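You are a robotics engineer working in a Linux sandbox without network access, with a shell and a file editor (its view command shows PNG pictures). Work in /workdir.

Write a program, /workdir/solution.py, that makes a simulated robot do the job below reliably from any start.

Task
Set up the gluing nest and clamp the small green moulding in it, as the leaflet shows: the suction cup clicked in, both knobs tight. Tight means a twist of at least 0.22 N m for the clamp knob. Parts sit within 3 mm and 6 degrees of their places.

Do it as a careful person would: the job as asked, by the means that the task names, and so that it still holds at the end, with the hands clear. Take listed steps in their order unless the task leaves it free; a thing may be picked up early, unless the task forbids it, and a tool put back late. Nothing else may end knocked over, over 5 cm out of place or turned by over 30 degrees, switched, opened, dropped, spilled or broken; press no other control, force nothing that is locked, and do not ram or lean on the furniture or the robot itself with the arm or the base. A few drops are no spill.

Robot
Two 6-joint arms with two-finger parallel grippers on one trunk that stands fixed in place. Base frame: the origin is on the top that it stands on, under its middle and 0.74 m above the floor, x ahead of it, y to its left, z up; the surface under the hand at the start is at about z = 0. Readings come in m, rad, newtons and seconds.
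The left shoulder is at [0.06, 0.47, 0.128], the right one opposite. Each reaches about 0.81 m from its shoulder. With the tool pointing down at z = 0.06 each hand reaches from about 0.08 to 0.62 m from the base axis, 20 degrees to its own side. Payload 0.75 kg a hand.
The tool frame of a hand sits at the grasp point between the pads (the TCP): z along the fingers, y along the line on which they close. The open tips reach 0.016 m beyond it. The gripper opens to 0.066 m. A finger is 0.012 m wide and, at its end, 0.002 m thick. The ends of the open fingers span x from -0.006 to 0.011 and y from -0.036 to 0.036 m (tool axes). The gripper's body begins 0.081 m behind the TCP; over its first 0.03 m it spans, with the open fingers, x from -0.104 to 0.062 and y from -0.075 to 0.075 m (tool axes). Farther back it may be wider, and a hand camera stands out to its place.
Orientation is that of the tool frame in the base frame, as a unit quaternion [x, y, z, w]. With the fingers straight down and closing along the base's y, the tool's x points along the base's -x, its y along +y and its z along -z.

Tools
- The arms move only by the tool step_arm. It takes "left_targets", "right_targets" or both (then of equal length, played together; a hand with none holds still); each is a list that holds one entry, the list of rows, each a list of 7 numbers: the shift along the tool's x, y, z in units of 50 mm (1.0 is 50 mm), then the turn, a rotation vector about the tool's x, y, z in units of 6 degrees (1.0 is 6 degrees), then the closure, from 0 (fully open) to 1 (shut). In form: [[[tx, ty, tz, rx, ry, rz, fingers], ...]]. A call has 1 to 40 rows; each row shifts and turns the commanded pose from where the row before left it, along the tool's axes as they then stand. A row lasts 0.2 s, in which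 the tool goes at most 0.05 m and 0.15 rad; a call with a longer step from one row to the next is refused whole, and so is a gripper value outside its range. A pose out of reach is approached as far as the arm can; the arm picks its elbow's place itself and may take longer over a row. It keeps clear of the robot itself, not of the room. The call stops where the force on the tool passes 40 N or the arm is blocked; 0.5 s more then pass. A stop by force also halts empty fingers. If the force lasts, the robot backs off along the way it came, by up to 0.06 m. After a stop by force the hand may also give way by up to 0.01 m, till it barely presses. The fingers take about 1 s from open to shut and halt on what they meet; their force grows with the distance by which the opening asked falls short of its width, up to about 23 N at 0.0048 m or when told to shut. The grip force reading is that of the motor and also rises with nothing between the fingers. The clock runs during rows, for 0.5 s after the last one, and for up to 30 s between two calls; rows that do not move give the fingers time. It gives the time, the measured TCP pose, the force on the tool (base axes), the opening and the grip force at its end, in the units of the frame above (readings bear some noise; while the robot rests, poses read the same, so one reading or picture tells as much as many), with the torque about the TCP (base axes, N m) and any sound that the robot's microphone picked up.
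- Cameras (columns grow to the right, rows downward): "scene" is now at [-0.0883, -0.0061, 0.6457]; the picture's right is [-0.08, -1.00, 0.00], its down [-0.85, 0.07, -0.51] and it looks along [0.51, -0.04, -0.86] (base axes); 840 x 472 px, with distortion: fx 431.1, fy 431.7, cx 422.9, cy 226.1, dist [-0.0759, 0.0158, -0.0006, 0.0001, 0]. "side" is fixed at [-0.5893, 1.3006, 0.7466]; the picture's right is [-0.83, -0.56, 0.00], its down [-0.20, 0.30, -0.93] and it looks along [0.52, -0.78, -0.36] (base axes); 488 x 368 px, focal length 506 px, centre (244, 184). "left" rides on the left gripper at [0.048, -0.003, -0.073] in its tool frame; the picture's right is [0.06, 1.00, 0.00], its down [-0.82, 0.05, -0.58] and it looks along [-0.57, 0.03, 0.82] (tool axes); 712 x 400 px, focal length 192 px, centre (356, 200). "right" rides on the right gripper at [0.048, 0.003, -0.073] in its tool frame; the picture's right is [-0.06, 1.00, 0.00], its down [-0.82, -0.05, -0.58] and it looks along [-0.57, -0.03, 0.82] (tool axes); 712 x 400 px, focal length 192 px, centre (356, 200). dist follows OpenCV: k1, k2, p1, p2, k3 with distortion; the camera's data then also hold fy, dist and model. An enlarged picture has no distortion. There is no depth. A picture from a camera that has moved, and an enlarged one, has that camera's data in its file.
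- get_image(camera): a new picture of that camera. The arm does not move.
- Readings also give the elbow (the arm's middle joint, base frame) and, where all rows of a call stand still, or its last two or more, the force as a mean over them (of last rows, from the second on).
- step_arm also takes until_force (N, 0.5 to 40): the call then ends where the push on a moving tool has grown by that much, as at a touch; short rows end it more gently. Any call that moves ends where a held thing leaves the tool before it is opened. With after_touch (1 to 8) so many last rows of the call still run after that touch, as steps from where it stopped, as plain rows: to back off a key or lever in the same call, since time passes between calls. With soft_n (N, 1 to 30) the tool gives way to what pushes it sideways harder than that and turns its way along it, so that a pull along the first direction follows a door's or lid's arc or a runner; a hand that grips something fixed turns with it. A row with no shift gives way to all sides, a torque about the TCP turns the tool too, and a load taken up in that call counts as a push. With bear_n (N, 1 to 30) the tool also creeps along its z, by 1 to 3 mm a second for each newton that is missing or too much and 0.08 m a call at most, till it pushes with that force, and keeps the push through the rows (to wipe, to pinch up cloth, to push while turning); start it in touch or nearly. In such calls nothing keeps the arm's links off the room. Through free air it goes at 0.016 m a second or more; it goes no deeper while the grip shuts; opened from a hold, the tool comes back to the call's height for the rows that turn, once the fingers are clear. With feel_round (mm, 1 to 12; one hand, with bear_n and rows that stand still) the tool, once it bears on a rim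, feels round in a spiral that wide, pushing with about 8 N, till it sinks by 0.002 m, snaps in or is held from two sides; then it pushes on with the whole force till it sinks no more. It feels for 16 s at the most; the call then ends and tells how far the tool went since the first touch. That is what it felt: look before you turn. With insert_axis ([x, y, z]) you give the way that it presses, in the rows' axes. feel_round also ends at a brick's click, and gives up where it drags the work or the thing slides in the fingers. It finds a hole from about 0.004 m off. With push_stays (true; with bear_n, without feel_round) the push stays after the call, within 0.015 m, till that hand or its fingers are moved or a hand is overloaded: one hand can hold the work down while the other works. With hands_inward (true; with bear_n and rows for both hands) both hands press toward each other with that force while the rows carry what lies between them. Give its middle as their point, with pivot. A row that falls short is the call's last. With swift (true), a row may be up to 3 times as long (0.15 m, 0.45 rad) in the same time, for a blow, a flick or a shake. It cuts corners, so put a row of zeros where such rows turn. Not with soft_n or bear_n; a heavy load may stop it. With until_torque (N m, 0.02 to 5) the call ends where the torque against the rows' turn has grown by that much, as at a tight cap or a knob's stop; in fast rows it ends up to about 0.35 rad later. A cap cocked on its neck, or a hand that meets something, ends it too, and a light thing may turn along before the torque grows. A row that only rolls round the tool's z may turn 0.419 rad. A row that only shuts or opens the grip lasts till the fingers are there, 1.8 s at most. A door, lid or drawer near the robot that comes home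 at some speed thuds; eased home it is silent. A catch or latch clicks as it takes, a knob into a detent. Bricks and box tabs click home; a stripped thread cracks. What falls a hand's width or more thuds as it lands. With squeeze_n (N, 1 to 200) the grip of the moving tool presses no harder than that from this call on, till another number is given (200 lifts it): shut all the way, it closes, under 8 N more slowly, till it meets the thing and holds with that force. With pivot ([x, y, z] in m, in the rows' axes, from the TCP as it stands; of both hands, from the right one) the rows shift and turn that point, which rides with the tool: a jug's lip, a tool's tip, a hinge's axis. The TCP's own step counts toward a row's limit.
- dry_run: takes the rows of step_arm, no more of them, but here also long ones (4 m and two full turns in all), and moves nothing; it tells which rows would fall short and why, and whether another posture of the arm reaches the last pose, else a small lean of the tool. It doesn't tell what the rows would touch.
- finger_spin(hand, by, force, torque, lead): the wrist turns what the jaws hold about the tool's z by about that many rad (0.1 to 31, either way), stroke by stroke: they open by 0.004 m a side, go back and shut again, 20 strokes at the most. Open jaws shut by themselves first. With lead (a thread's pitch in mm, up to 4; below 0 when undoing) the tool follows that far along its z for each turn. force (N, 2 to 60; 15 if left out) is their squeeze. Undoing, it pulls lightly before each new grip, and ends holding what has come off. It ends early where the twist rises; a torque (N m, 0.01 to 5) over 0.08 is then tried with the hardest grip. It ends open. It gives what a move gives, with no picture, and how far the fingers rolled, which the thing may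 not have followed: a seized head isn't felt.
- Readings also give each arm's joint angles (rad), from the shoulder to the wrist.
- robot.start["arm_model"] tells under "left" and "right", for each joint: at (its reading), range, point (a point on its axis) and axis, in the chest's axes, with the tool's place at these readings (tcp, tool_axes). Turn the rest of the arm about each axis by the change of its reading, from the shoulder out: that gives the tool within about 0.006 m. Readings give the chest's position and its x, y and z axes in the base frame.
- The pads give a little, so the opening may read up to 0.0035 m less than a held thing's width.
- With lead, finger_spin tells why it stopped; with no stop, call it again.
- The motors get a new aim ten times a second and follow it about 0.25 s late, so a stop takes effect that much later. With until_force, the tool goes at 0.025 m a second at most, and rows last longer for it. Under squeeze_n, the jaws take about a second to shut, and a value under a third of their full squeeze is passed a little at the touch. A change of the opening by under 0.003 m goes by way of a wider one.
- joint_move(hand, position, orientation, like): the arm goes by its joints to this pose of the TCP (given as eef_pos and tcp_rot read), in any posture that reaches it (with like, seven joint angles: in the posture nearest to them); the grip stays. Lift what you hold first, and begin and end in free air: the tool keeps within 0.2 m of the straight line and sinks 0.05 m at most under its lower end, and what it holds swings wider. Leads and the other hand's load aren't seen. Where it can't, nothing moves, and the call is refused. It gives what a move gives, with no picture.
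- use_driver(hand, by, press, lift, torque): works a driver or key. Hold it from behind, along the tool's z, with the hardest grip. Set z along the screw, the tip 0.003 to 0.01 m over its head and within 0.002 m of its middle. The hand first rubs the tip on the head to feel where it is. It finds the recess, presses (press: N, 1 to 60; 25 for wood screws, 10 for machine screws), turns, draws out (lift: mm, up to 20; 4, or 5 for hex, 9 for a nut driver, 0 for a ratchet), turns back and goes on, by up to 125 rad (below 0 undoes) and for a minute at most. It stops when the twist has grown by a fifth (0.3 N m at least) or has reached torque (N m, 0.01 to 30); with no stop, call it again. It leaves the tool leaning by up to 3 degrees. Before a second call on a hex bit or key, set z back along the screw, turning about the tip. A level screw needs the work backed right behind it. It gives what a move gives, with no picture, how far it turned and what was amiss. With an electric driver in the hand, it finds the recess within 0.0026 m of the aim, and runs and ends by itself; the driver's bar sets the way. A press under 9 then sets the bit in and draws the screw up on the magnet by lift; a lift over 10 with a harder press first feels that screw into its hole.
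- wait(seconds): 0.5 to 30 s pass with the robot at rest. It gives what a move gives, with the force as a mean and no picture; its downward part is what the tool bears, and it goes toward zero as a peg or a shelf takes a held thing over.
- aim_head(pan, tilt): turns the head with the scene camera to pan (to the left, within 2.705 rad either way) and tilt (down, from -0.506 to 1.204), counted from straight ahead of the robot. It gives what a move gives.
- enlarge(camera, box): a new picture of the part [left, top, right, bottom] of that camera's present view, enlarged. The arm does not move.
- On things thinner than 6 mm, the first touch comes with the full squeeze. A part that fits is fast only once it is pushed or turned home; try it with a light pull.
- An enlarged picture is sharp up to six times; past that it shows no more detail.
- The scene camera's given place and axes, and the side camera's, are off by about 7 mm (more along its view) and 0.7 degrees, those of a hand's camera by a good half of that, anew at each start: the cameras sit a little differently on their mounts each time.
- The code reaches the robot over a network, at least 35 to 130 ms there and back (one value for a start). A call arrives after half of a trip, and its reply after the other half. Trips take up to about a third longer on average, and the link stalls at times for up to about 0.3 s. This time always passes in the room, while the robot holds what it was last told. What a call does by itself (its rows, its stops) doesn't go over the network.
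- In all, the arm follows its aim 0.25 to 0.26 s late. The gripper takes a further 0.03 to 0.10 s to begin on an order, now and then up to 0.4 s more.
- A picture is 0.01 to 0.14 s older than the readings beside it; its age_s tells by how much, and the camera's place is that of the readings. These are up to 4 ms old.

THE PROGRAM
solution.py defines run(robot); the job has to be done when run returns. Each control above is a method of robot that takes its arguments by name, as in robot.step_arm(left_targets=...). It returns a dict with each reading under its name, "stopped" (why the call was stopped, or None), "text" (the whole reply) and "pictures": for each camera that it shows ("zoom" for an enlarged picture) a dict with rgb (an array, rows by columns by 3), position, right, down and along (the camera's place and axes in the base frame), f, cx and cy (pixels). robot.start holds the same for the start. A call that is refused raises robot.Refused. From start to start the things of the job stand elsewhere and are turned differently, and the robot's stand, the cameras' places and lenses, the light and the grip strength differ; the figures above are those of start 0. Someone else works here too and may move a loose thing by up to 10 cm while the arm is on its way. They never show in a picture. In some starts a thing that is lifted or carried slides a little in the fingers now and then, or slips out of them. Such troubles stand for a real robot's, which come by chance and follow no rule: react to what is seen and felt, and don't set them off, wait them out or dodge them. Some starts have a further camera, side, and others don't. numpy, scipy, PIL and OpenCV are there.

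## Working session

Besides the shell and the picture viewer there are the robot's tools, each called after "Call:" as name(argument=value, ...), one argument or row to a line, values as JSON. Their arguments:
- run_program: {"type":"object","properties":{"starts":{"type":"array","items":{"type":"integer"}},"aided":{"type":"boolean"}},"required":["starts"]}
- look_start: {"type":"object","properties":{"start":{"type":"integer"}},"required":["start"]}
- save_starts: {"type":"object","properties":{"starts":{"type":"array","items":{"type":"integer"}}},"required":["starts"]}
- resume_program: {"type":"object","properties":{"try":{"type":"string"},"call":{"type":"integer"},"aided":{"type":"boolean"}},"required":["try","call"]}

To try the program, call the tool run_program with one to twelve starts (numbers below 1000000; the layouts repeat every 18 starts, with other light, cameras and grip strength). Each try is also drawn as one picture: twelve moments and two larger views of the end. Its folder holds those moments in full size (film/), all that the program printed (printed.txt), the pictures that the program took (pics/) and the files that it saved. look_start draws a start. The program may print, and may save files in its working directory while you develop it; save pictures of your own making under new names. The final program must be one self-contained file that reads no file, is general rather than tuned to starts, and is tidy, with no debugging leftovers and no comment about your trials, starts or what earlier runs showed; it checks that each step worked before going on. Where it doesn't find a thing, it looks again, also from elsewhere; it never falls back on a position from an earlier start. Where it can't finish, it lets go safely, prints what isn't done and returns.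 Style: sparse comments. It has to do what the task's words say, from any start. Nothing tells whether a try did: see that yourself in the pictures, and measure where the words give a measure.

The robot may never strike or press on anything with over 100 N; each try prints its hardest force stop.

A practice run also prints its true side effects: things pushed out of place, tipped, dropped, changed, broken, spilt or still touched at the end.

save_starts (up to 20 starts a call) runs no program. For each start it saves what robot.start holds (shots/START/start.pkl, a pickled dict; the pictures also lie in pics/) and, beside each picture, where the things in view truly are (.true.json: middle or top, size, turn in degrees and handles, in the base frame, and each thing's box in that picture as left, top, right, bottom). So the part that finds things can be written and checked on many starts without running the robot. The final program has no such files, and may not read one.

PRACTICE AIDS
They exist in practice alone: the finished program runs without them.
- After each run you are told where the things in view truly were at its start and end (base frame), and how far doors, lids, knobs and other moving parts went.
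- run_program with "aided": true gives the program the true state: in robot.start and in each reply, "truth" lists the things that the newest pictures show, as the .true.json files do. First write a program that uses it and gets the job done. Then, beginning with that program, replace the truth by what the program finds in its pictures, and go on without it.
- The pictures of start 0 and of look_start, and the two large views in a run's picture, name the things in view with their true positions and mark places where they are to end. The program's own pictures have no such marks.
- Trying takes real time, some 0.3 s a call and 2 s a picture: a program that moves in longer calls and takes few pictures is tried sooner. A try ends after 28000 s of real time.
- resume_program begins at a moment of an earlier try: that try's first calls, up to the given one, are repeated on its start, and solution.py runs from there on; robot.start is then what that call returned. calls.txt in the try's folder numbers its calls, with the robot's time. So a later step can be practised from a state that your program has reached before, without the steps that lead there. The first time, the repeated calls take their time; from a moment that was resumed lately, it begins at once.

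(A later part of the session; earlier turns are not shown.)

```bash
cd /workdir; cat src/a_geom.py src/b_shape.py src/c_vision.py
```

```text
"""Sets up the gluing nest and clamps the moulding in it, in the order of the leaflet."""
import itertools

import cv2
import numpy as np
from scipy.spatial.transform import Rotation

MM = 1e-3
DEG = np.pi / 180
RNG = np.random.default_rng(0)
norm = np.linalg.norm


# Geometry: poses are 4 x 4 matrices, twists are (shift, rotation vector).

def rotv(v):
    a = float(norm(v))
    if a < 1e-12:
        return np.eye(3)
    x, y, z = np.asarray(v) / a
    K = np.array([[0, -z, y], [z, 0, -x], [-y, x, 0]])
    return np.eye(3) + np.sin(a) * K + (1 - np.cos(a)) * K @ K


def rot_x(a):
    c, s = np.cos(a), np.sin(a)
    return np.array([[1, 0, 0], [0, c, -s], [0, s, c]])


def rot_y(a):
    c, s = np.cos(a), np.sin(a)
    return np.array([[c, 0, s], [0, 1, 0], [-s, 0, c]])


def rot_z(a):
    c, s = np.cos(a), np.sin(a)
    return np.array([[c, -s, 0], [s, c, 0], [0, 0, 1]])


def frame(R=None, p=None):
    T = np.eye(4)
    if R is not None:
        T[:3, :3] = R
    if p is not None:
        T[:3, 3] = p
    return T


def inv(T):
    return frame(T[:3, :3].T, -T[:3, :3].T @ T[:3, 3])


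def apply(T, P):
    return np.asarray(P) @ T[:3, :3].T + T[:3, 3]


def shifted(T, d):
    return frame(T[:3, :3], T[:3, 3] + d)


def raised(T, height):
    return shifted(T, [0, 0, height])


def twist(x):
    return frame(rotv(x[3:]), x[:3])


def untwist(T):
    return np.r_[T[:3, 3], Rotation.from_matrix(T[:3, :3]).as_rotvec()]


def adjoint(T):
    R, p = T[:3, :3], T[:3, 3]
    return np.block([[R, np.cross(p, R.T).T], [np.zeros((3, 3)), R]])


def between(A, B, u):
    turn = untwist(inv(A) @ B)[3:]
    return frame(A[:3, :3] @ rotv(turn * u), A[:3, 3] + u * (B[:3, 3] - A[:3, 3]))


def angle(a, b):
    return float(np.arctan2(norm(np.cross(a, b)), np.dot(a, b)))


def spread(mm, deg):
    return np.diag(np.r_[np.broadcast_to(mm, 3) * MM, np.broadcast_to(deg, 3) * DEG] ** 2)


def spread_at(T, about, mm, deg):
    """A spread given along the axes of the frame `about`, as seen from the pose T."""
    A = adjoint(inv(T) @ about)
    return A @ spread(mm, deg) @ A.T


DOWN = np.diag([-1.0, 1.0, -1.0])
UP = np.array([0.0, 0.0, 1.0])


class Shape:
    """Edges and solids of a thing. Sizes are given in mm, with z as its main axis."""

    def __init__(self):
        self.curves, self.flanks, self.rounds, self.hulls, self.bores, self.skin = [], [], [], [], [], []

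    def circle(self, x, y, z, r, n=24):
        a = np.linspace(0, 2 * np.pi, n, endpoint=False) + 0.1 * r
        c, s, o = np.cos(a), np.sin(a), np.zeros(n)
        self.curves.append((np.c_[x + r * c, y + r * s, o + z] * MM, np.c_[-s, c, o]))
        return self

    def line(self, a, b, n):
        a, b = np.array(a, float), np.array(b, float)
        u = (np.arange(n)[:, None] + 0.5) / n
        self.curves.append(((a + u * (b - a)) * MM, np.tile((b - a) / norm(b - a), (n, 1))))
        return self

    def outline(self, poly, z, corner, gap):
        poly = np.array(poly, float)
        for a, b in zip(poly, np.roll(poly, -1, 0)):
            d = (b - a) / norm(b - a) * corner
            self.line((*(a + d), z), (*(b - d), z), max(3, int(norm(b - a) / gap)))
        return self

    def flank(self, x, y, a, b, n):
        """The outline of a cone between the (radius, height) pairs a and b."""
        u = (np.arange(n) + 0.5) / n
        (r0, z0), (r1, z1) = a, b
        sizes = np.c_[np.tile([x, y], (n, 1)), r0 + u * (r1 - r0), z0 + u * (z1 - z0)] * MM
        self.flanks.append(np.c_[sizes, np.full(n, (r1 - r0) / (z1 - z0))])
        return self

    def lathe(self, x, y, profile, gap=6.0):
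        for (r0, z0), (r1, z1) in zip(profile, profile[1:]):
            if z1 > z0:
                self.rounds.append(np.array([x, y, r0, z0, r1, z1]) * MM)
                for u in np.linspace(0, 1, int((z1 - z0) / gap) + 2):
                    r = r0 + u * (r1 - r0)
                    a = np.linspace(0, 2 * np.pi, max(4, int(r * 7 / gap)), endpoint=False)
                    self.skin.append(np.c_[x + r * np.cos(a), y + r * np.sin(a), a * 0 + z0 + u * (z1 - z0)] * MM)
        return self

    def loft(self, low, high, gap=7.0):
        """The convex solid between two polygons in space."""
        low, high = np.array(low, float) * MM, np.array(high, float) * MM
        middle = np.r_[low, high].mean(0)
        faces = [low[:3], high[:3]] + [(a, b, c) for a, b, c in zip(low, np.roll(low, -1, 0), high)]
        normals = np.array([np.cross(b - a, c - a) for a, b, c in faces])
        points = np.array([f[0] for f in faces])
        normals *= (np.sign(((points - middle) * normals).sum(1)) / norm(normals, axis=1))[:, None]
        self.hulls.append((normals, (normals * points).sum(1)))
        for u in np.linspace(0, 1, int(norm(high - low, axis=1).max() / (gap * MM)) + 2):
            ring = low + u * (high - low)
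            for a, b in zip(ring, np.roll(ring, -1, 0)):
                self.skin.append(np.linspace(a, b, int(norm(b - a) / (gap * MM)) + 1, endpoint=False))
        return self

    def prism(self, poly, z0, z1, gap=7.0):
        return self.loft([(*p, z0) for p in poly], [(*p, z1) for p in poly], gap)

    def box(self, x0, x1, y0, y1, z0, z1, gap=7.0):
        return self.prism([(x0, y0), (x1, y0), (x1, y1), (x0, y1)], z0, z1, gap)

    def hole(self, x, y, z0, z1, r, mouth, depth=1.25):
        """A through hole with chamfered mouths."""
        for z, d in ((z0, depth), (z1, -depth)):
            self.circle(x, y, z, mouth, 20).circle(x, y, z + d, r, 16)
        profile = [(mouth, z0 - 1), (mouth, z0), (r, z0 + depth), (r, z1 - depth), (mouth, z1), (mouth, z1 + 1)]
        self.bores.append((x * MM, y * MM, np.array(profile) * MM))
        return self

    def finish(self):
        self.points = np.vstack(self.skin)
        self.rounds = np.reshape(self.rounds, (-1, 6))
        self.middle = (self.points.min(0) + self.points.max(0)) / 2
        self.radius = norm(self.points - self.middle, axis=1).max()
        self.low, self.high = self.points.min(0) - MM, self.points.max(0) + MM
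        return self

    def distance(self, P):
        """A lower bound of the distance from the solids, below zero inside. Holes count as filled."""
        d = np.full(len(P), 1.0)
        if len(self.rounds):
            x, y, r0, z0, r1, z1 = self.rounds.T[:, :, None]
            r = r0 + np.clip((P[:, 2] - z0) / (z1 - z0), 0, 1) * (r1 - r0)
            d = np.maximum(np.hypot(P[:, 0] - x, P[:, 1] - y) - r, np.maximum(z0 - P[:, 2], P[:, 2] - z1)).min(0)
        for normals, offsets in self.hulls:
            d = np.minimum(d, (normals @ P.T - offsets[:, None]).max(0))
        return d

    def hides(self, P, eye, grow=-0.15 * MM):
        """Which of the points P this shape hides from the eye."""
        ray = eye - P
        length = norm(ray, axis=1)
        ray /= length[:, None]
        with np.errstate(divide='ignore', invalid='ignore'):
            a, b = (self.low - grow - P) / ray, (self.high + grow - P) / ray
        enter, leave = np.maximum(np.fmin(a, b).max(1), 0.5 * MM), np.minimum(np.fmax(a, b).min(1), length)
        crossing = np.flatnonzero(leave > enter)
        hidden = np.zeros(len(P), bool)
        if len(crossing):
            t = enter[crossing, None] + (leave - enter)[crossing, None] * np.linspace(0, 1, 36) ** 1.5
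            Q = (P[crossing, None] + t[..., None] * ray[crossing, None]).reshape(-1, 3)
            inside = np.flatnonzero(self.distance(Q) < grow)
            for x, y, profile in self.bores:
                z = Q[inside, 2]
                r = np.interp(z, profile[:, 1], profile[:, 0], 0, 0)
                inside = inside[np.hypot(Q[inside, 0] - x, Q[inside, 1] - y) > r - grow]
            hidden[crossing[inside // t.shape[1]]] = True
        return hidden

    def edges(self, eye):
        """Points and tangents of the edges that may be seen from the eye."""
        P, T = [np.vstack(a) for a in zip(*self.curves)]
        if self.flanks:
            x, y, r, z, k = np.vstack(self.flanks).T
            c = (r - k * (z - eye[2])) / np.maximum(np.hypot(eye[0] - x, eye[1] - y), 1e-6)
            seen = np.abs(c) < 0.97
            for side in (1, -1):
                a = np.arctan2(eye[1] - y, eye[0] - x) + side * np.arccos(np.clip(c, -1, 1))
                P = np.vstack([P, np.c_[x + r * np.cos(a), y + r * np.sin(a), z][seen]])
                T = np.vstack([T, np.c_[k * np.cos(a), k * np.sin(a), np.ones(len(a))][seen]])
        return P, T


def given_pose(picture):
    axes = np.array([picture['right'], picture['down'], picture['along']], float).T
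    return frame(Rotation.from_matrix(axes).as_matrix(), picture['position'])


class View:
    """A picture without distortion, with the pose of its camera."""

    def __init__(self, picture, pose):
        self.pose, self.rgb = pose, np.asarray(picture['rgb'])
        self.f, self.centre = picture['f'], np.array([picture['cx'], picture['cy']]) - 0.5
        self.size = np.array(self.rgb.shape[1::-1])
        self.tones = cv2.GaussianBlur(np.sqrt(self.rgb.astype(np.float32) / 255), (0, 0), 0.7)
        self.levels = None

    def project(self, Q):
        return self.f * Q[..., :2] / np.maximum(Q[..., 2:], 1e-3) + self.centre

    def pixel(self, P):
        return self.project(apply(inv(self.pose), P))

    def ground(self, uv, z):
        ray = np.c_[(np.reshape(uv, (-1, 2)) - self.centre) / self.f, np.ones(np.size(uv) // 2)] @ self.pose[:3, :3].T
        return self.pose[:3, 3] + ray * (z - self.pose[2, 3]) / np.minimum(ray[:, 2:], -1e-3)

    def within(self, uv, border=3):
        return ((uv > border) & (uv < self.size - 1 - border)).all(-1)

    def sample(self, image, uv):
        uv = uv.astype(np.float32)
        return cv2.remap(image, uv[..., 0], uv[..., 1], cv2.INTER_LINEAR, borderMode=cv2.BORDER_REPLICATE)

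    def nearest_edges(self, uv, normals, reach):
        """Offset and strength of the best edge along each normal."""
        k = int(np.ceil(2 * reach.max())) + 3
        d = np.arange(-k, k + 1) * 0.5
        along = normals[:, ::-1] * [1, -1]
        line = uv[:, None] + d[None, :, None] * normals[:, None]
        tones = sum(self.sample(self.tones, line + o * along[:, None]) for o in (-1.5, 0, 1.5))
        g = norm(tones[:, 2:] - tones[:, :-2], axis=2) / 3
        d, a, b, c, r = d[2:-2], g[:, :-2], g[:, 1:-1], g[:, 2:], reach[:, None]
        value = np.where((b >= a) & (b > c) & (np.abs(d) <= r) & (b > 0.012), np.sqrt(b) * np.exp(-(d / r) ** 2), 0)
        i, j = np.arange(len(uv)), value.argmax(1)
        a, b, c, found = a[i, j], b[i, j], c[i, j], value[i, j] > 0
        offset = d[j] + 0.25 * (a - c) / np.minimum(a - 2 * b + c, -1e-9)
        return np.where(found, offset, 0), np.where(found, b, 0)

    def edge_level(self, level):
        """Edge strength in eight directions, at a scale of 2 ** level."""
        if self.levels is None:
            gx, gy = (cv2.Sobel(self.tones, cv2.CV_32F, a, 1 - a, scale=0.125) for a in (1, 0))
            a, b = (cv2.GaussianBlur(t.sum(2), (0, 0), 0.8) for t in (gx * gx - gy * gy, 2 * gx * gy))
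            power = np.hypot(a, b) + 1e-12
            m = np.maximum(np.sqrt(power) - 2 * np.sqrt(np.median(power[::3, ::3])), 0)
            turns = np.arange(8, dtype=np.float32) * np.float32(np.pi / 4)
            maps = [m / (m + 0.02) * np.maximum((a * np.cos(t) + b * np.sin(t)) / power, 0) ** 2 for t in turns]
            self.levels = []
            for _ in range(6):
                S = np.array([cv2.GaussianBlur(e, (0, 0), 0.8) for e in maps])
                self.levels.append(S - 0.6 * S.mean(0))
                maps = [cv2.dilate(e, np.ones((3, 3)))[::2, ::2] for e in maps]
        return self.levels[level]

    def visible(self, shape, T, blockers=()):
        """Seen edge points of a shape at the pose T: points, pixels, normals, pixel Jacobians, depths."""
        C = inv(self.pose) @ T
        eye = inv(C)[:3, 3]
        P, tangents = shape.edges(eye)
        Q = apply(C, P)
        seen = np.flatnonzero((Q[:, 2] > 0.02) & self.within(self.project(Q)))
        seen = seen[~shape.hides(P[seen], eye)]
        for other, pose in blockers:
            rel = inv(pose) @ T
            seen = seen[~other.hides(apply(rel, P[seen]), apply(rel, eye), getattr(other, 'halo', -0.15 * MM))]
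        P, Q = P[seen], Q[seen]
        uv = self.project(Q)
        t = self.project(Q + 1e-4 * tangents[seen] @ C[:3, :3].T) - uv
        t /= norm(t, axis=1)[:, None] + 1e-12
        D = np.zeros((len(P), 2, 3))
        D[:, 0, 0] = D[:, 1, 1] = 1
        D[:, :, 2] = -Q[:, :2] / Q[:, 2:]
        D = (D * (self.f / Q[:, 2])[:, None, None]) @ C[:3, :3]
        return P, uv, t[:, ::-1] * [1, -1], np.concatenate([D, np.cross(P[:, None], D)], 2), Q[:, 2]


class Fit:
    """A fitted pose, what the pictures alone tell of it, and the share and count of edge points found."""

    def __init__(self, pose, info, share, count):
        self.pose, self.info, self.share, self.count = pose, info, share, count


def search(view, shape, T, cov, blockers=(), tries=4000):
    """Coarse-to-fine random search for the pose near T that lays the most edges on the picture's."""
    P, _, normals, J, _ = view.visible(shape, T, blockers)
    if len(P) < 12:
        return T, 0.0
    some = RNG.permutation(len(P))[:160]
    P, normals, J = P[some].astype(np.float32), normals[some], J[some]
    bins = np.round(np.arctan2(normals[:, 1], normals[:, 0]) / (np.pi / 8)).astype(int) % 8
    W, A = np.linalg.inv(cov), np.einsum('nia,nib->ab', J, J) / len(P)
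    C = inv(view.pose) @ T
    top = next((k for k in range(1, 5) if np.linalg.det(cov @ (W + A / 4.0 ** k)) < (tries / 4) ** 2), 5)
    X = RNG.standard_normal((tries, 6)) @ np.linalg.cholesky(cov).T * 1.2
    X[0] = 0
    for level in np.repeat(np.arange(top, -1, -1), 2):
        S = view.edge_level(level)
        R = (C[:3, :3] @ Rotation.from_rotvec(X[:, 3:]).as_matrix()).astype(np.float32)
        Q = P @ R.transpose(0, 2, 1) + apply(C, X[:, :3]).astype(np.float32)[:, None]
        q = np.rint(view.project(Q) / 2.0 ** level).astype(int)
        u, v = np.clip(q[..., 0], 0, S.shape[2] - 1), np.clip(q[..., 1], 0, S.shape[1] - 1)
        score = (S[bins, v, u] * ((u == q[..., 0]) & (v == q[..., 1]))).mean(1) - 0.002 * ((X @ W) * X).sum(1)
        X = X[np.argsort(-score)[:40]]
        step = np.linalg.cholesky(np.linalg.inv(W + A / (0.55 * 2.0 ** level) ** 2))
        X = np.vstack([X, np.repeat(X, 20, 0) + RNG.standard_normal((20 * len(X), 6)) @ step.T])
    return T @ twist(X[0]), score.max()


def refine(views, shape, T, cov, prior, blockers=()):
    W = np.linalg.inv(cov)
    for reach in (1.2, 0.8, 0.6, 0.5, 0.5):
        H, g, found, total = np.zeros((6, 6)), -W @ untwist(inv(prior) @ T), 0, 0
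        for view in views:
            P, uv, normals, J, depth = view.visible(shape, T, blockers)
            if len(P) < 4:
                continue
            per_mm = view.f / depth * MM
            r = reach * np.maximum(per_mm, 2.5)
            offset, strength = view.nearest_edges(uv, normals, np.maximum(r, 1.3))
            J = np.einsum('ni,nia->na', normals, J)
            w = np.minimum(strength / 0.05, 1) / (1 + (offset / (0.4 * r)) ** 2) / (0.36 + (0.15 * per_mm) ** 2)
            H += J.T @ (J * w[:, None])
            g += J.T @ (w * offset)
            found += ((strength > 0.018) & (np.abs(offset) < np.maximum(0.8, 0.3 * per_mm))).sum()
            total += len(P)
        T = T @ twist(np.linalg.solve(H + W, g))
    return Fit(T, H, found / max(total, 1), found)


def locate(views, shape, T, cov, blockers=(), rounds=1):
    fits = (refine(views, shape, search(views[0], shape, T, cov, blockers)[0], cov, T, blockers) for _ in range(rounds))
    return max(fits, key=lambda fit: fit.share * np.sqrt(fit.count))
```

```bash
cd /workdir; cat src/d_models.py src/e_arm.py
```

```text
# The things, measured in mm. A part's origin is the middle of its lower end.

PLATE_TOP = 20 * MM


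def plate_shape():
    s = Shape().box(-85, 85, -135, 135, -20, -0.1, 40).outline([(-85, -135), (85, -135), (85, 135), (-85, 135)], 0, 5, 5)
    s.outline([(-66, 12.2), (-66, -12.2), (-80.2, 0)], 0.2, 1, 2.5)
    for sx, sy in itertools.product((1, -1), (1, -1)):
        s.circle(42 * sx, 45 * sy, 0, 9.5, 30).hole(42 * sx, 45 * sy, -30, 0, 6.25, 7.25, 1.5)
        s.circle(72 * sx, 122 * sy, 1, 6.5).circle(11 * sx, 48 * sy, 12, 1.8, 10)
        s.lathe(11 * sx, 48 * sy, [(3, 0), (3, 10.8), (1.8, 12)]).flank(11 * sx, 48 * sy, (2.9, 2), (2.9, 8), 3)
    for side in (1, -1):
        s.lathe(0, 90 * side, [(3.9, 0), (3.9, 64.5), (3, 65.7)]).circle(0, 90 * side, 65.7, 3, 16)
        s.lathe(0, 115 * side, [(3, 0), (3, 48.2), (1.8, 49.4)]).circle(0, 115 * side, 49.4, 1.8, 12)
        s.flank(0, 90 * side, (3.87, 5), (3.87, 62), 20).flank(0, 115 * side, (3, 5), (3, 44), 14)
    return s.circle(0, 0, 0, 8.5, 30).hole(0, 0, -30, 0, 5.2, 6.2, 1.5).finish()


def turned_shape(profile, rims, flanks):
    s = Shape().lathe(0, 0, profile)
    for r, z in rims:
        s.circle(0, 0, z, r, 30 if r > 6 else 16)
    for a, b, n in flanks:
        s.flank(0, 0, a, b, n)
    return s


def pin_shape():
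    profile = [(4.2, 0), (6, 1.8), (6, 13.8), (12, 13.8), (12, 16.8), (7.15, 16.8), (7.15, 46.2), (4.15, 46.2),
               (4.15, 52.3), (1.2, 56.5)]
    rims = [(4.2, 0), (12, 13.8), (12, 16.8), (7.15, 16.8), (7.15, 46.2), (4.15, 46.2), (1.2, 56.5)]
    flanks = [((6, 2), (6, 13), 6), ((7.15, 18), (7.15, 45), 16), ((4.15, 47), (4.15, 52), 4), ((4.15, 52.3), (1.2, 56.5), 4)]
    return turned_shape(profile, rims, flanks).finish()


def cup_shape():
    profile = [(2.9, 0), (4.9, 2), (4.9, 12.2), (8.8, 12.2), (8.8, 26.6), (12.5, 31), (8.8, 35.3), (14, 42.4), (14, 43.5)]
    rims = [(2.9, 0), (8.8, 12.2), (8.8, 26.6), (12.5, 31), (14, 43.5)]
    flanks = [((4.9, 3), (4.9, 11.5), 6), ((8.8, 13), (8.8, 25.6), 8)]
    return turned_shape(profile, rims, flanks + [(a, b, 4) for a, b in zip(profile[4:7], profile[5:8])]).finish()


def ring_shape(r, height):
    flanks = [((r, 1), (r, height - 1), max(2, height // 2))]
    s = turned_shape([(r, 0), (r, height)], [(r - 0.15, 0.15), (r - 0.15, height - 0.15)], flanks)
    return s.hole(0, 0, 0, height, 4.45, 5.7).finish()


def block_shape():
    poly = [(-20, -8), (20, -8), (20, 8), (-20, 8)]
    s = Shape().prism([(-20, -6.5), (-18.5, -8), (18.5, -8), (20, -6.5), (20, 6.5), (18.5, 8), (-18.5, 8), (-20, 6.5)], 0, 32)
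    s.outline(poly, 0, 2, 2.5).outline(poly, 32, 2, 2.5)
    for x, y in poly:
        s.flank(x - 2.5 * np.sign(x), y - 2.5 * np.sign(y), (2.5, 2), (2.5, 30), 10)
    return s.hole(-11, 0, 0, 32, 3.3, 4.6).hole(11, 0, 0, 32, 3.3, 4.6).finish()


def strap_shape():
    poly = [(-34, -11), (20, -11), (43, -5), (43, 5), (20, 11), (-34, 11)]
    s = Shape().prism(poly, 0, 12).outline(poly, 0, 2, 2.7).outline(poly, 12, 2, 2.7)
    return s.hole(0, 0, 0, 12, 4.45, 5.65).hole(-25, 0, 0, 12, 3.5, 4.75).finish()


def moulding_shape():
    poly = [(-56, -60), (56, -60), (56, 36), (84, 36), (84, 60), (-56, 60)]
    s = Shape().box(-56, 56, -60, 60, 0, 3).box(55, 84, 36, 60, 0, 3).outline(poly, 3, 5, 4).outline(poly, 0, 5, 8)
    for x, y in ((-42, 45), (-42, -45), (42, -45)):
        s.hole(x, y, 0, 3, 5.05, 5.1, 0.05)
    s.lathe(0, 0, [(9, 1), (9, 21)]).flank(0, 0, (9, 5), (9, 19), 8)
    return s.circle(0, 0, 21, 8.6, 30).circle(0, 0, 21, 4.8).finish()


def knob_shape():
    s = Shape().lathe(0, 0, [(9, 0), (9, 8), (17, 8), (17, 23)]).circle(0, 0, 23, 4.35)
    s.circle(0, 0, 23, 17, 48).circle(0, 0, 8, 17, 48).flank(0, 0, (17.6, 9), (17.6, 22), 6)
    return s.finish()


def stand_shape(depth, width, height, screw):
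    poly = [(-depth, -width), (depth, -width), (depth, width), (-depth, width)]
    s = Shape().prism(poly, 0, height, 20).outline(poly, height, 3, 4).outline(poly, 0, 3, 8)
    for x, y in poly:
        s.circle(x - screw * np.sign(x), y - screw * np.sign(y), height + 0.5, 3.3, 12)
    return s


def rack_shape():
    s = stand_shape(24, 107, 20, 9)
    for y in (-73, -23, 27, 77):
        s.circle(0, y, 20, 6.8, 16)
    return s.finish()


def holder_shape():
    s = stand_shape(20, 52, 12, 8)
    for y in (-25, 25):
        s.lathe(0, y, [(7, 12), (7, 24), (3.5, 24), (3.5, 28)]).circle(0, y, 28, 2.7, 12)
    return s.finish()


def leaflet_shape():
    """The leaning card, with the origin in the middle of its foot; the room behind it counts as taken."""
    s = Shape().loft([(0, -210, 0), (200, -210, 0), (200, 210, 0), (0, 210, 0)],
                     [(135, -210, 265), (200, -210, 265), (200, 210, 265), (135, 210, 265)], 60)
    s.line((0, -205, 1), (0, 205, 1), 60)
    for y in (-210, 210):
        s.line((2, y, 4), (70, y, 137), 30)
    return s.finish()


def finger_shape(side):
    """A finger in the tool frame, with the jaws shut."""
    sections = [(-2.2, 7.8, 0, 1.8, 16), (-22, 18.5, 5.6, 28, -40), (-30, 29, 7, 30, -55), (-24, 22, 7, 32, -81)]
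    rings = [[(a, side * c, z), (b, side * c, z), (b, side * d, z), (a, side * d, z)] for a, b, c, d, z in sections]
    s = Shape().loft(rings[0], rings[1], 5).loft(rings[1], rings[2], 10).loft(rings[2], rings[3], 12)
    s.halo = 0.7 * MM
    return s.finish()


def palm_shape():
    s = Shape().box(-38, 32, -75, 75, -115, -81, 12).box(-38, 32, -26, 26, -215, -115, 20).box(41, 63, -13, 13, -94, -72, 10)
    mount = [(-60, -108), (-96, -92), (-107, -120), (-77, -142), (-38, -137)]
    s.loft([(x, -23, z) for x, z in mount], [(x, 23, z) for x, z in mount], 12)
    s.halo = 2 * MM
    return s.finish()


def fingertip_edges(opening):
    s = Shape()
    for side in (1, -1):
        y = opening / MM / 2
        s.line((-1.2, side * y, 16), (6.8, side * y, 16), 8)
        for corner, slope, length in (((7.8, y + 1.8), (0.19, 0.47), 30), ((-2.2, y), (-0.355, 0.1), 45)):
            a, d = np.array([corner[0], side * corner[1], 16]), np.array([slope[0], side * slope[1], -1])
            s.line(a + d, a + d * length, 20)
    return s.box(0, 1, 0, 1, -90, -89).finish()


PLATE, RACK, HOLDER, LEAFLET, PALM = plate_shape(), rack_shape(), holder_shape(), leaflet_shape(), palm_shape()
FINGERS = {side: finger_shape(side) for side in (1, -1)}
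POST = Shape().lathe(0, 0, [(60, 0), (60, 40), (30, 40), (30, 600)], 25).finish()
ARM_BASE = Shape().lathe(0, 0, [(108, 0), (108, 25), (75, 25), (75, 130)], 25).finish()
PINCH = np.array([2.8, 0, 13]) * MM
FULL_OPENING = 66 * MM


# The arms. "Read" joints are the motors'; true poses come from them through the fitted errors.

UPPER_ARM, FOREARM, HAND, CRANK = 0.30585, 0.30, 0.1997, 0.1959
JOINT_LOW = np.array([-2.6, -1.7, 0.5, -1.9, 0.3, -2.95])
JOINT_HIGH = np.array([2.6, 1.15, 2.95, 1.9, 2.12, 2.95])
ERROR_SIZES = np.r_[np.array([12, 12, 5]) * MM, np.array([0.5, 0.5, 1.2]) * DEG,
                    np.array([0.6, 0.4, 0.3, 2.7, 1.5, 3.5]) * DEG, np.array([3, 3, 4]) * MM, np.full(3, 0.25 * DEG)]
PLAY = np.array([2.5, 15, 8, 4, 4, 3.5]) * 1e-3


class Trouble(Exception):
    """A step went wrong; it may be tried again."""


class Arm:
    def __init__(self, robot, name):
        self.robot, self.name, self.side = robot, name, 1 if name == 'left' else -1
        self.shoulder = np.array([0.06, 0.47 * self.side, 0.128])
        self.signs = np.array([-self.side, 1, 1, -self.side, 1, -self.side])
        self.errors, self.cov = np.zeros(18), np.diag(ERROR_SIZES ** 2)
        self.sightings, self.tip_fit = [], None
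        self.play, self.slack = PLAY.copy(), np.zeros(6)
        self.take(robot.start)
        self.command, self.closure = self.q.copy(), 0.0
        self.lens = inv(self.forward(self.q)) @ given_pose(robot.start['pictures'][name])

    def links(self, q):
        turn = rot_z(q[0])
        elbow = self.shoulder + turn @ rot_y(q[1] + CRANK)[:, 2] * UPPER_ARM
        fore = turn @ rot_y(q[1] + q[2])
        return elbow, elbow + fore[:, 2] * FOREARM, fore @ rot_z(q[3]) @ rot_y(q[4]) @ rot_z(q[5])

    def forward(self, q):
        _, wrist, R = self.links(q)
        return frame(R, wrist + R[:, 2] * HAND)

    def inverse(self, T):
        w = T[:3, 3] - T[:3, 2] * HAND - self.shoulder
        bend = np.arccos(np.clip((w @ w - UPPER_ARM ** 2 - FOREARM ** 2) / (2 * UPPER_ARM * FOREARM), -1, 1))
        waist = np.arctan2(w[1], w[0])
        lean = np.arctan2(np.hypot(w[0], w[1]), w[2]) - np.arctan2(FOREARM * np.sin(bend), UPPER_ARM + FOREARM * np.cos(bend))
        M = (rot_z(waist) @ rot_y(lean + bend)).T @ T[:3, :3]
        return np.array([waist, lean - CRANK, bend + CRANK, np.arctan2(M[1, 2], M[0, 2]),
                         np.arccos(np.clip(M[2, 2], -1, 1)), np.arctan2(M[2, 1], -M[2, 0])])

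    def true_pose(self, q, errors=None):
        e = self.errors if errors is None else errors
        return shifted(twist(e[:6]) @ shifted(self.forward(q + e[6:12]), -self.shoulder), self.shoulder)

    def joints_for(self, T):
        e = self.errors
        return self.inverse(shifted(inv(twist(e[:6])) @ shifted(T, -self.shoulder), self.shoulder)) - e[6:12]

    def camera_pose(self, q, errors=None):
        e = self.errors if errors is None else errors
        return self.true_pose(q, e) @ self.lens @ twist(e[12:])

    @staticmethod
    def allows(q):
        return bool(((q > JOINT_LOW) & (q < JOINT_HIGH)).all())

    @property
    def pose(self):
        return self.true_pose(self.q)

    def take(self, reply):
        q = np.array(reply[self.name + '_joint angles'])[[0, 1, 3, 4, 5, 6]] * self.signs
        p = self.forward(q)[:3, 3]
        J = np.array([self.forward(q + d)[:3, 3] - p for d in np.eye(6) * 1e-5]).T / 1e-5
        self.q = q + J.T @ np.linalg.solve(J @ J.T + 0.05 * np.eye(3), np.array(reply[self.name + '_eef_pos']) - p)
        self.width = reply[self.name + '_width']
        self.force = np.array(reply[self.name + '_contact_force'])

    def blockers(self, pose=None):
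        pose = self.pose if pose is None else pose
        return [(FINGERS[side], pose @ frame(p=[0, side * self.width / 2, 0])) for side in (1, -1)]

    # Calibration

    def look(self, centre=None, radius=None):
        """A picture from the hand's camera, enlarged round a point if one is given."""
        camera, picture = self.camera_pose(self.q), self.robot.start['pictures'][self.name]
        if centre is None:
            return View(self.robot.get_image(camera=self.name)['pictures'][self.name], camera)
        x, y, z = apply(inv(camera), centre)
        z = max(z, 0.04)
        uv = picture['f'] * np.array([x, y]) / z + [picture['cx'], picture['cy']]
        box = zoom_box(uv, picture['f'] * radius * norm([x, y, z]) / z ** 2, picture)
        return View(self.robot.enlarge(camera=self.name, box=box)['pictures']['zoom'], camera)

    def camera_spread(self, T):
        """How unsure the pose T is as seen from the hand's camera."""
        seen = inv(self.camera_pose(self.q)) @ T
        J = np.array([untwist(inv(seen) @ inv(self.camera_pose(self.q, self.errors + d)) @ T) for d in np.eye(18) * 1e-5]).T / 1e-5
        return J @ self.cov @ J.T

    def learn_fingertips(self):
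        view = self.look(apply(self.pose, [0, 0, 0.004]), 0.03)
        fit = locate([view], fingertip_edges(self.width), self.pose, spread(4, 0.4), rounds=2)
        if fit.share > 0.6:
            self.tip_fit = inv(view.pose) @ fit.pose, weights(fit.info, 0.3, 0.3)
        return fit.share > 0.6

    def learn_plate(self, plate, blockers):
        view = self.look()
        cov = self.camera_spread(plate) + spread(0.7, 0.15)
        fit = locate([view], PLATE, plate, cov, blockers + self.blockers(), rounds=1 if len(self.sightings) > 3 else 3)
        if fit.share < 0.55 or fit.count < 100:
            return None
        self.sightings.append((self.q.copy(), inv(view.pose) @ fit.pose, weights(fit.info, 0.25, 0.06)))
        self.fit_errors(plate)
        view.pose = self.camera_pose(self.q)
        return view

    def fit_errors(self, plate):
        def misfits(e):
            rows = [W @ untwist(inv(seen) @ inv(self.camera_pose(q, e)) @ plate) for q, seen, W in self.sightings]
            if self.tip_fit:
                rows.append(self.tip_fit[1] @ untwist(inv(self.tip_fit[0]) @ inv(self.lens @ twist(e[12:]))))
            return np.array(rows)

        for k in range(3 if len(self.sightings) < 7 else 1):
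            r = misfits(self.errors)
            J = np.array([(misfits(self.errors + d) - r).ravel() for d in np.eye(18) * 1e-6]).T / 1e-6
            trust = np.repeat(1 / (1 + (r ** 2).sum(1) / 25), 6) if k or len(self.sightings) >= 7 else np.ones(r.size)
            self.cov = np.linalg.inv(J.T @ (J * trust[:, None]) + np.diag(ERROR_SIZES ** -2))
            self.errors = self.errors - self.cov @ (J.T @ (r.ravel() * trust) + self.errors / ERROR_SIZES ** 2)

    # Motion

    def send(self, commands, rest=0, **options):
        """Runs through commanded joint angles, a row each or more, and returns the last reply."""
        rows, last = [], self.forward(self.command)
        for goal in map(self.forward, commands):
            step, start = untwist(inv(last) @ goal), last
            n = int(max(norm(step[:3]) / 0.049, norm(step[3:]) / 0.148)) + 1
            for k in range(1, n + 1):
                T = between(start, goal, k / n)
                row = untwist(inv(last) @ T) / np.repeat([0.05, 6 * DEG], 3)
                rows.append([*map(float, row), self.closure])
                last = T
        rows += [[0.0] * 6 + [self.closure]] * rest
        self.command = np.array(commands[-1]) if len(commands) else self.command
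        for part in np.array_split(np.array(rows), (len(rows) + 39) // 40):
            reply = self.robot.step_arm(**{self.name + '_targets': [part.tolist()]}, **options)
            self.take(reply)
            if reply['stopped']:
                self.command, self.slack = self.q.copy(), np.zeros(6)
                break
        return reply

    def run(self, path, rest=0, free=True):
        """Follows read joint angles. Each joint's aim is led by its play, on the side towards which it moves."""
        start, slack, old_slack = self.q.copy(), self.slack.copy(), self.slack
        middle = self.command - start - slack * self.play
        at, commands = start, []
        for q in path:
            moves = np.abs(q - at) > 0.4e-3
            slack = np.where(moves, np.sign(q - at), slack)
            if not commands and np.abs((slack - old_slack) * self.play).max() > 4e-3:
                commands += [at + middle + (0.9 * slack + 0.1 * old_slack) * self.play] * 2
            at = np.where(moves, q, at)
            commands.append(at + middle + slack * self.play)
        reply = self.send(commands, rest)
        if reply['stopped']:
            raise Trouble('the %s arm was stopped: %s' % (self.name, reply['stopped']))
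        if free:
            reversed_ = (slack * old_slack < -0.5) & (np.abs(at - start) < 0.06)
            self.play = np.clip(self.play + 0.3 * reversed_ * slack * (at - self.q), 0.3 * PLAY, 2.2 * PLAY)
        note('run', self.name, start=start, at=at, q=self.q, slack=slack, old=old_slack, play=self.play, cmd=self.command, free=free, n=len(commands))  #dev
        self.slack = slack

    def line_to(self, T, step):
        start = self.pose
        d = untwist(inv(start) @ T)
        n = int(max(norm(d[:3]) / step, norm(d[3:]) / (8 * step))) + 1
        path = [self.joints_for(between(start, T, k / n)) for k in range(1, n + 1)]
        if not all(((q > JOINT_LOW - 0.07) & (q < JOINT_HIGH + 0.07)).all() for q in path):
            raise Trouble('out of the %s arm\'s reach' % self.name)
        return path

    def glide(self, T, step=12 * MM, rest=1, free=True):
        self.run(self.line_to(T, step), rest, free)

    def miss(self, T, point=PINCH):
        """Sideways, upward and angular error of a point that rides with the tool."""
        d = apply(self.pose, point) - apply(T, point)
        return norm(d[:2]), d[2], norm(untwist(inv(T) @ self.pose)[3:])

    def settle(self, T, point=PINCH, side=0.5 * MM, height=1 * MM, step=12 * MM):
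        for _ in range(6):
            a, b, c = self.miss(T, point)
            if a < side and abs(b) < height and c < 0.5 * DEG:
                return
            self.glide(T, step)

    def jaws(self, opening, rest=2, **options):
        self.closure = float(np.clip(1 - opening / FULL_OPENING, 0, 1))
        self.send([], rest, **options)

    def jump(self, T):
        """Goes to a pose by the robot's own joint move."""
        q = self.joints_for(T)
        read = self.forward(q)
        like = np.insert(q * self.signs, 2, 0).tolist()
        self.take(self.robot.joint_move(hand=self.name, position=read[:3, 3].tolist(), like=like,
                                        orientation=Rotation.from_matrix(read[:3, :3]).as_quat().tolist()))
        self.command, self.slack = q, np.clip((q - self.q) / self.play, -1, 1)


def weights(info, mm, deg):
    """The root of an information matrix, with a floor under the errors."""
    return np.linalg.cholesky(np.linalg.inv(np.linalg.inv(info + np.eye(6)) + spread(mm, deg))).T


def zoom_box(uv, radius, picture):
    height, width = picture['rgb'].shape[:2]
    half = np.clip(radius, height / 12, height / 2) * np.array([width / height, 1])
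    centre = np.clip(uv, half, [width, height] - half)
    return [int(round(c)) for c in (*(centre - half), *(centre + half))]
```

```bash
cd /workdir; cat src/f_parts.py src/g_plan.py
```

```text
class Kind:
    """A sort of part: its shape, the turns that map it on itself, how it can rest and where it can be gripped."""

    def __init__(self, name, shape, grips, entry, is_round=True, flips=(), lying=()):
        self.name, self.shape, self.is_round, self.entry = name, shape, is_round, entry * MM
        self.height = shape.points[:, 2].max()
        self.centre = np.array([0, 0, self.height / 2])
        self.twins = [np.eye(4)] + [frame(R, self.centre - R @ self.centre) for R in flips]
        self.rests = [frame(R, [0, 0, -(shape.points @ R[2]).min()]) for R in (np.eye(3), *lying)]
        self.grasps = []
        for point, turn, width, cost in grips:
            for roll, tilt in itertools.product([0] if is_round else [0, np.pi], np.arange(-170, 181, 10) * DEG):
                R = rot_z(turn * DEG + roll) @ DOWN @ rot_y(tilt)
                grasp = Grasp(frame(R, np.array(point) * MM - R @ PINCH), width * MM, cost)
                if min(gap(f, T, shape, np.eye(4)) for f, T in fingers_at(grasp.pose, grasp.width)) > -0.9 * MM:
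                    self.grasps.append(grasp)

    def variants(self, T):
        """All poses that put the part where T does."""
        turns = np.arange(0, 360, 15) * DEG if self.is_round else [0]
        if self.is_round and abs(T[2, 2]) < 0.95:
            level = np.arctan2(T[2, 1], T[2, 0])
            turns = [level + k * np.pi + d * DEG for k in (0, 1) for d in (0, -12, 12)]
        return [T @ frame(rot_z(a)) @ twin for a in turns for twin in self.twins]

    def nearest(self, T, like):
        """The pose that puts the part where T does and is turned the most as `like` is."""
        poses = [T @ twin for twin in self.twins]
        if self.is_round:
            turns = [P[:3, :3].T @ like[:3, :3] for P in poses]
            poses = [P @ frame(rot_z(np.arctan2(R[1, 0] - R[0, 1], R[0, 0] + R[1, 1]))) for P, R in zip(poses, turns)]
        return max(poses, key=lambda P: np.trace(P[:3, :3].T @ like[:3, :3]))

    def apart(self, A, B):
        """Distance and angle between two poses of the part."""
        A = self.nearest(A, B)
        return norm(apply(A, self.centre) - apply(B, self.centre)), norm(untwist(inv(A) @ B)[3:])


class Grasp:
    def __init__(self, pose, width, cost):
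        self.pose, self.width, self.cost = pose, width, cost


class Part:
    def __init__(self, kind, pose):
        self.kind, self.pose, self.seat = kind, pose, None

    @property
    def centre(self):
        return apply(self.pose, self.kind.centre)

    @property
    def body(self):
        return self.kind.shape, self.pose


def fingers_at(T, opening):
    return [(FINGERS[side], T @ frame(p=[0, side * opening / 2, 0])) for side in (1, -1)]


def gap(a, A, b, B, reach=0.03):
    """The room between the shapes a and b at the poses A and B, up to `reach`."""
    if norm(apply(A, a.middle) - apply(B, b.middle)) > a.radius + b.radius + reach:
        return reach
    rel, least = inv(B) @ A, reach
    for points, solid in ((apply(rel, a.points), b), (apply(inv(rel), b.points), a)):
        points = points[((points > solid.low - reach) & (points < solid.high + reach)).all(1)]
        if len(points):
            least = min(least, solid.distance(points).min())
    return least


HALF_TURNS = rot_x(np.pi), rot_y(np.pi), rot_z(np.pi)
CUP = Kind('suction cup', cup_shape(), [((0, 0, 31), 0, 26, 0)], 0, lying=[rot_y(80.2 * DEG), rot_y(np.pi)])
BLOCK = Kind('rest block', block_shape(), [((0, 0, 20), 0, 16, 0), ((0, 0, 20), 90, 40, 0.2)], 12, False, HALF_TURNS,
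             [rot_x(np.pi / 2), rot_y(np.pi / 2)])
PIN = Kind('nest pin', pin_shape(), [((0, 0, 31), 0, 14.3, 0), ((0, 0, 39), 0, 14.3, 0.3)], 0, lying=[rot_y(99.4 * DEG)])
MOULDING = Kind('moulding', moulding_shape(), [((0, 0, 11), a, 18, 0) for a in range(0, 180, 15)], 42.5, False)
SPACER = Kind('spacer', ring_shape(10, 35), [((0, 0, 23), 0, 20, 0)], 65.7, True, HALF_TURNS[1:2], [rot_y(np.pi / 2)])
STRAP = Kind('strap', strap_shape(), [((3, 0, 6), 0, 22, 0)], 65.7, False, HALF_TURNS[:1], [rot_x(np.pi / 2)])
WASHER = Kind('washer', ring_shape(12, 5), [((0, 0, 3), 0, 24, 0)], 65.7, True, HALF_TURNS[1:2])
KNOB = Kind('knob', knob_shape(), [((0, 0, 14), 0, 35, 0)], 65.7, lying=[rot_y(np.pi), rot_y(np.pi / 2)])


def seat(x, y, z, turn=0):
    return frame(rot_z(turn * DEG), np.array([x, y, z]) * MM)


# The leaflet's steps: a kind and its seats on the plate.
STEPS = [(CUP, [seat(0, 0, -12)]),
         (BLOCK, [seat(0, 48, 0), seat(0, -48, 0)]),
         (PIN, [seat(42, -45, -14), seat(-42, -45, -14), seat(-42, 45, -14)]),
         (MOULDING, [seat(0, 0, 32)]),
         (SPACER, [seat(0, 90, 0), seat(0, -90, 0)]),
         (STRAP, [seat(0, 90, 35, -90), seat(0, -90, 35, 90)]),
         (WASHER, [seat(0, 90, 47), seat(0, -90, 47)]),
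         (KNOB, [seat(0, 90, 52), seat(0, -90, 52)])]


FOREARM_SHAPE = Shape().lathe(0, 0, [(38, -30), (38, 330)], 25).finish()


class Room:
    """What stands where, and ways through it."""

    def __init__(self, plate):
        self.plate, self.parts = plate, []
        floor = raised(plate, -PLATE_TOP)
        self.rack, self.holder = floor @ seat(140, 268, 0), floor @ seat(140, -220, 0)
        self.leaflet = floor @ seat(185, 0, 0)

    def fixtures(self):
        bases = [(ARM_BASE, seat(60, y, 0)) for y in (470, -470)]
        return [(PLATE, self.plate), (RACK, self.rack), (HOLDER, self.holder), (LEAFLET, self.leaflet), (POST, seat(-20, 0, 0))] + bases

    def bodies(self, without=None):
        return self.fixtures() + [part.body for part in self.parts if part is not without]

    def blockers(self, without=None):
        return [part.body for part in self.parts if part is not without]

    def clearance(self, bodies, without=None, reach=0.03):
        others = self.bodies(without)
        centres = np.array([apply(T, shape.middle) for shape, T in others])
        radii = np.array([shape.radius for shape, _ in others])
        least = reach
        for shape, T in bodies:
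            for k in np.flatnonzero(norm(centres - apply(T, shape.middle), axis=1) < radii + shape.radius + least):
                least = min(least, gap(shape, T, *others[k], max(least, 0)))
        return least

    def arm_clearance(self, arm, q, reach=0.03):
        elbow, wrist, _ = arm.links(q)
        axis = (wrist - elbow) / FOREARM
        fore = frame(rotv(np.cross(UP, axis) * angle(UP, axis) / norm(axis[:2])), elbow)
        palm = arm.true_pose(q)
        return min(self.clearance([(PALM, palm), (FOREARM_SHAPE, fore)], reach=reach), lowest(PALM, palm))

    def pose_cost(self, arm, T, rise):
        """How awkward it is for the arm to go down to T from `rise` above it, the room aside."""
        if T[2, 2] > -0.42 or abs(T[2, 1]) > 0.25:
            return np.inf
        cost = (np.arccos(-T[2, 2]) / (32 * DEG)) ** 2 + 8 * abs(T[2, 1])
        for pose in (T, raised(T, rise)):
            q = arm.joints_for(pose)
            if not arm.allows(q):
                return np.inf
            cost += (np.maximum(0.3 - np.minimum(q - JOINT_LOW, JOINT_HIGH - q), 0) ** 2).sum() * 6 + 0.01 * q[5] ** 2
        return cost

    def room_cost(self, arm, T, width, part):
        """The cost of the hand's tightness at T, and how far the jaws may open there."""
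        palm = self.arm_clearance(arm, arm.joints_for(T), 0.02)
        floor = min(lowest(*finger) for finger in fingers_at(T, width))
        if palm < 0.006 or floor < -0.5 * MM:
            return np.inf, None
        best = np.inf, None
        for spare, cost in ((0.016, 0), (0.009, 0.4)):
            opening = min(width + spare, FULL_OPENING)
            free = min(self.clearance(fingers_at(T, w), part, 0.008) for w in (opening, width))
            if free > 0.3 * MM:
                best = min(best, (cost + 1.5 * (1 - free / 0.008) ** 2 + 1.5 * (1 - palm / 0.02) ** 2, opening))
            if best[0] < 0.4:
                break
        return best

    def best_pose(self, arm, part, grasp, poses, rise, limit):
        best = limit, None, None
        for cost, k in sorted((self.pose_cost(arm, P @ grasp.pose, rise), k) for k, P in enumerate(poses)):
            if cost >= best[0] - 0.02:
                break
            extra, opening = self.room_cost(arm, poses[k] @ grasp.pose, grasp.width, part)
            if cost + extra < best[0]:
                best = cost + extra, poses[k], opening
        return best

    def plan(self, arms, part, start, goal, rise, limit=14.0, fits=None):
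        """The best way to take the part at `start` and set it down at `goal` in one grasp."""
        kind, best = part.kind, None
        starts, goals = kind.variants(start), kind.variants(goal)
        options = []
        for arm, grasp in itertools.product(arms, kind.grasps):
            if fits is None or fits(grasp):
                take = min(self.pose_cost(arm, P @ grasp.pose, TAKE_RISE) for P in starts)
                give = min(self.pose_cost(arm, P @ grasp.pose, rise) for P in goals) if take < limit else np.inf
                options.append((grasp.cost + take + give, give, len(options), arm, grasp))
        for bound, give, _, arm, grasp in sorted(options):
            if bound >= limit - 0.02:
                break
            take, taken, opening = self.best_pose(arm, part, grasp, starts, TAKE_RISE, limit - give - grasp.cost)
            if taken is not None:
                give, given, release = self.best_pose(arm, part, grasp, goals, rise, limit - take - grasp.cost)
                if given is not None:
                    limit = grasp.cost + take + give
                    best = Plan(limit, arm, grasp, taken, opening, given, release)
        return best

    def route(self, arm, goal, held=None):
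        """Joint angles along a free way to the pose `goal`: up, across, if need be drawn in, and down."""
        ends = arm.q, arm.joints_for(goal)
        if not arm.allows(ends[1]):
            raise Trouble('out of the %s arm\'s reach' % arm.name)
        part, in_hand = held or (None, None)

        def room_at(q):
            T = arm.true_pose(q)
            bodies = fingers_at(T, max(arm.width, (1 - arm.closure) * FULL_OPENING))
            bodies += [(part.kind.shape, T @ in_hand)] if part else []
            return min(self.clearance(bodies, part, 0.02), self.arm_clearance(arm, q, 0.02), *(lowest(*b) for b in bodies))

        def lifted(q, height, radius):
            T = arm.true_pose(q)
            T = raised(T, max(height - T[2, 3], 0))
            out = T[:3, 3] - T[:3, 2] * HAND - arm.shoulder
            span = norm(out[:2])
            most = min(radius, np.sqrt(max(0.585 ** 2 - out[2] ** 2, 0.01)))
            return arm.joints_for(shifted(T, np.r_[out[:2], 0] / span * min(most - span, 0)))

        floor = [min(room_at(q), 0.018) - MM for q in ends]
        for height, radius in itertools.chain([(0, 1)], itertools.product((0.09, 0.13, 0.17, 0.22, 0.3), (1, 0.45, 0.33))):
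            corners = [ends[0], lifted(ends[0], height, 1), lifted(ends[0], height, radius),
                       lifted(ends[1], height, radius), lifted(ends[1], height, 1), ends[1]]
            corners[1:-1] = [np.clip(q, JOINT_LOW, JOINT_HIGH) for q in corners[1:-1]]
            path, free = [], True
            for k, (a, b) in enumerate(zip(corners, corners[1:])):
                step = untwist(inv(arm.forward(a)) @ arm.forward(b))
                size = max(norm(step[:3]) / 0.035, norm(step[3:]) / 0.13, np.abs(b - a).max() / 0.15)
                if size > 0.05:
                    leg = list(np.linspace(a, b, int(size) + 2)[1:])
                    needed = {0: floor[0], 4: floor[1]}.get(k, 0.017 if height else min(floor))
                    free = free and all(room_at(q) >= needed for q in leg)
                    path += leg + leg[-1:] * (k < 4)
            if free and (height or norm(goal[:3, 3] - arm.pose[:3, 3]) < 0.04 or min(floor) > 0.0165):
                return path + [ends[1]]
        raise Trouble('no free way for the %s arm' % arm.name)


class Plan:
    def __init__(self, cost, arm, grasp, start, opening, goal, release):
        self.cost, self.arm, self.grasp = cost, arm, grasp
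        self.start, self.opening, self.goal, self.release = start, opening, goal, release


TAKE_RISE = 0.05


def lowest(shape, T):
    return (shape.points @ T[2, :3]).min() + T[2, 3]
```

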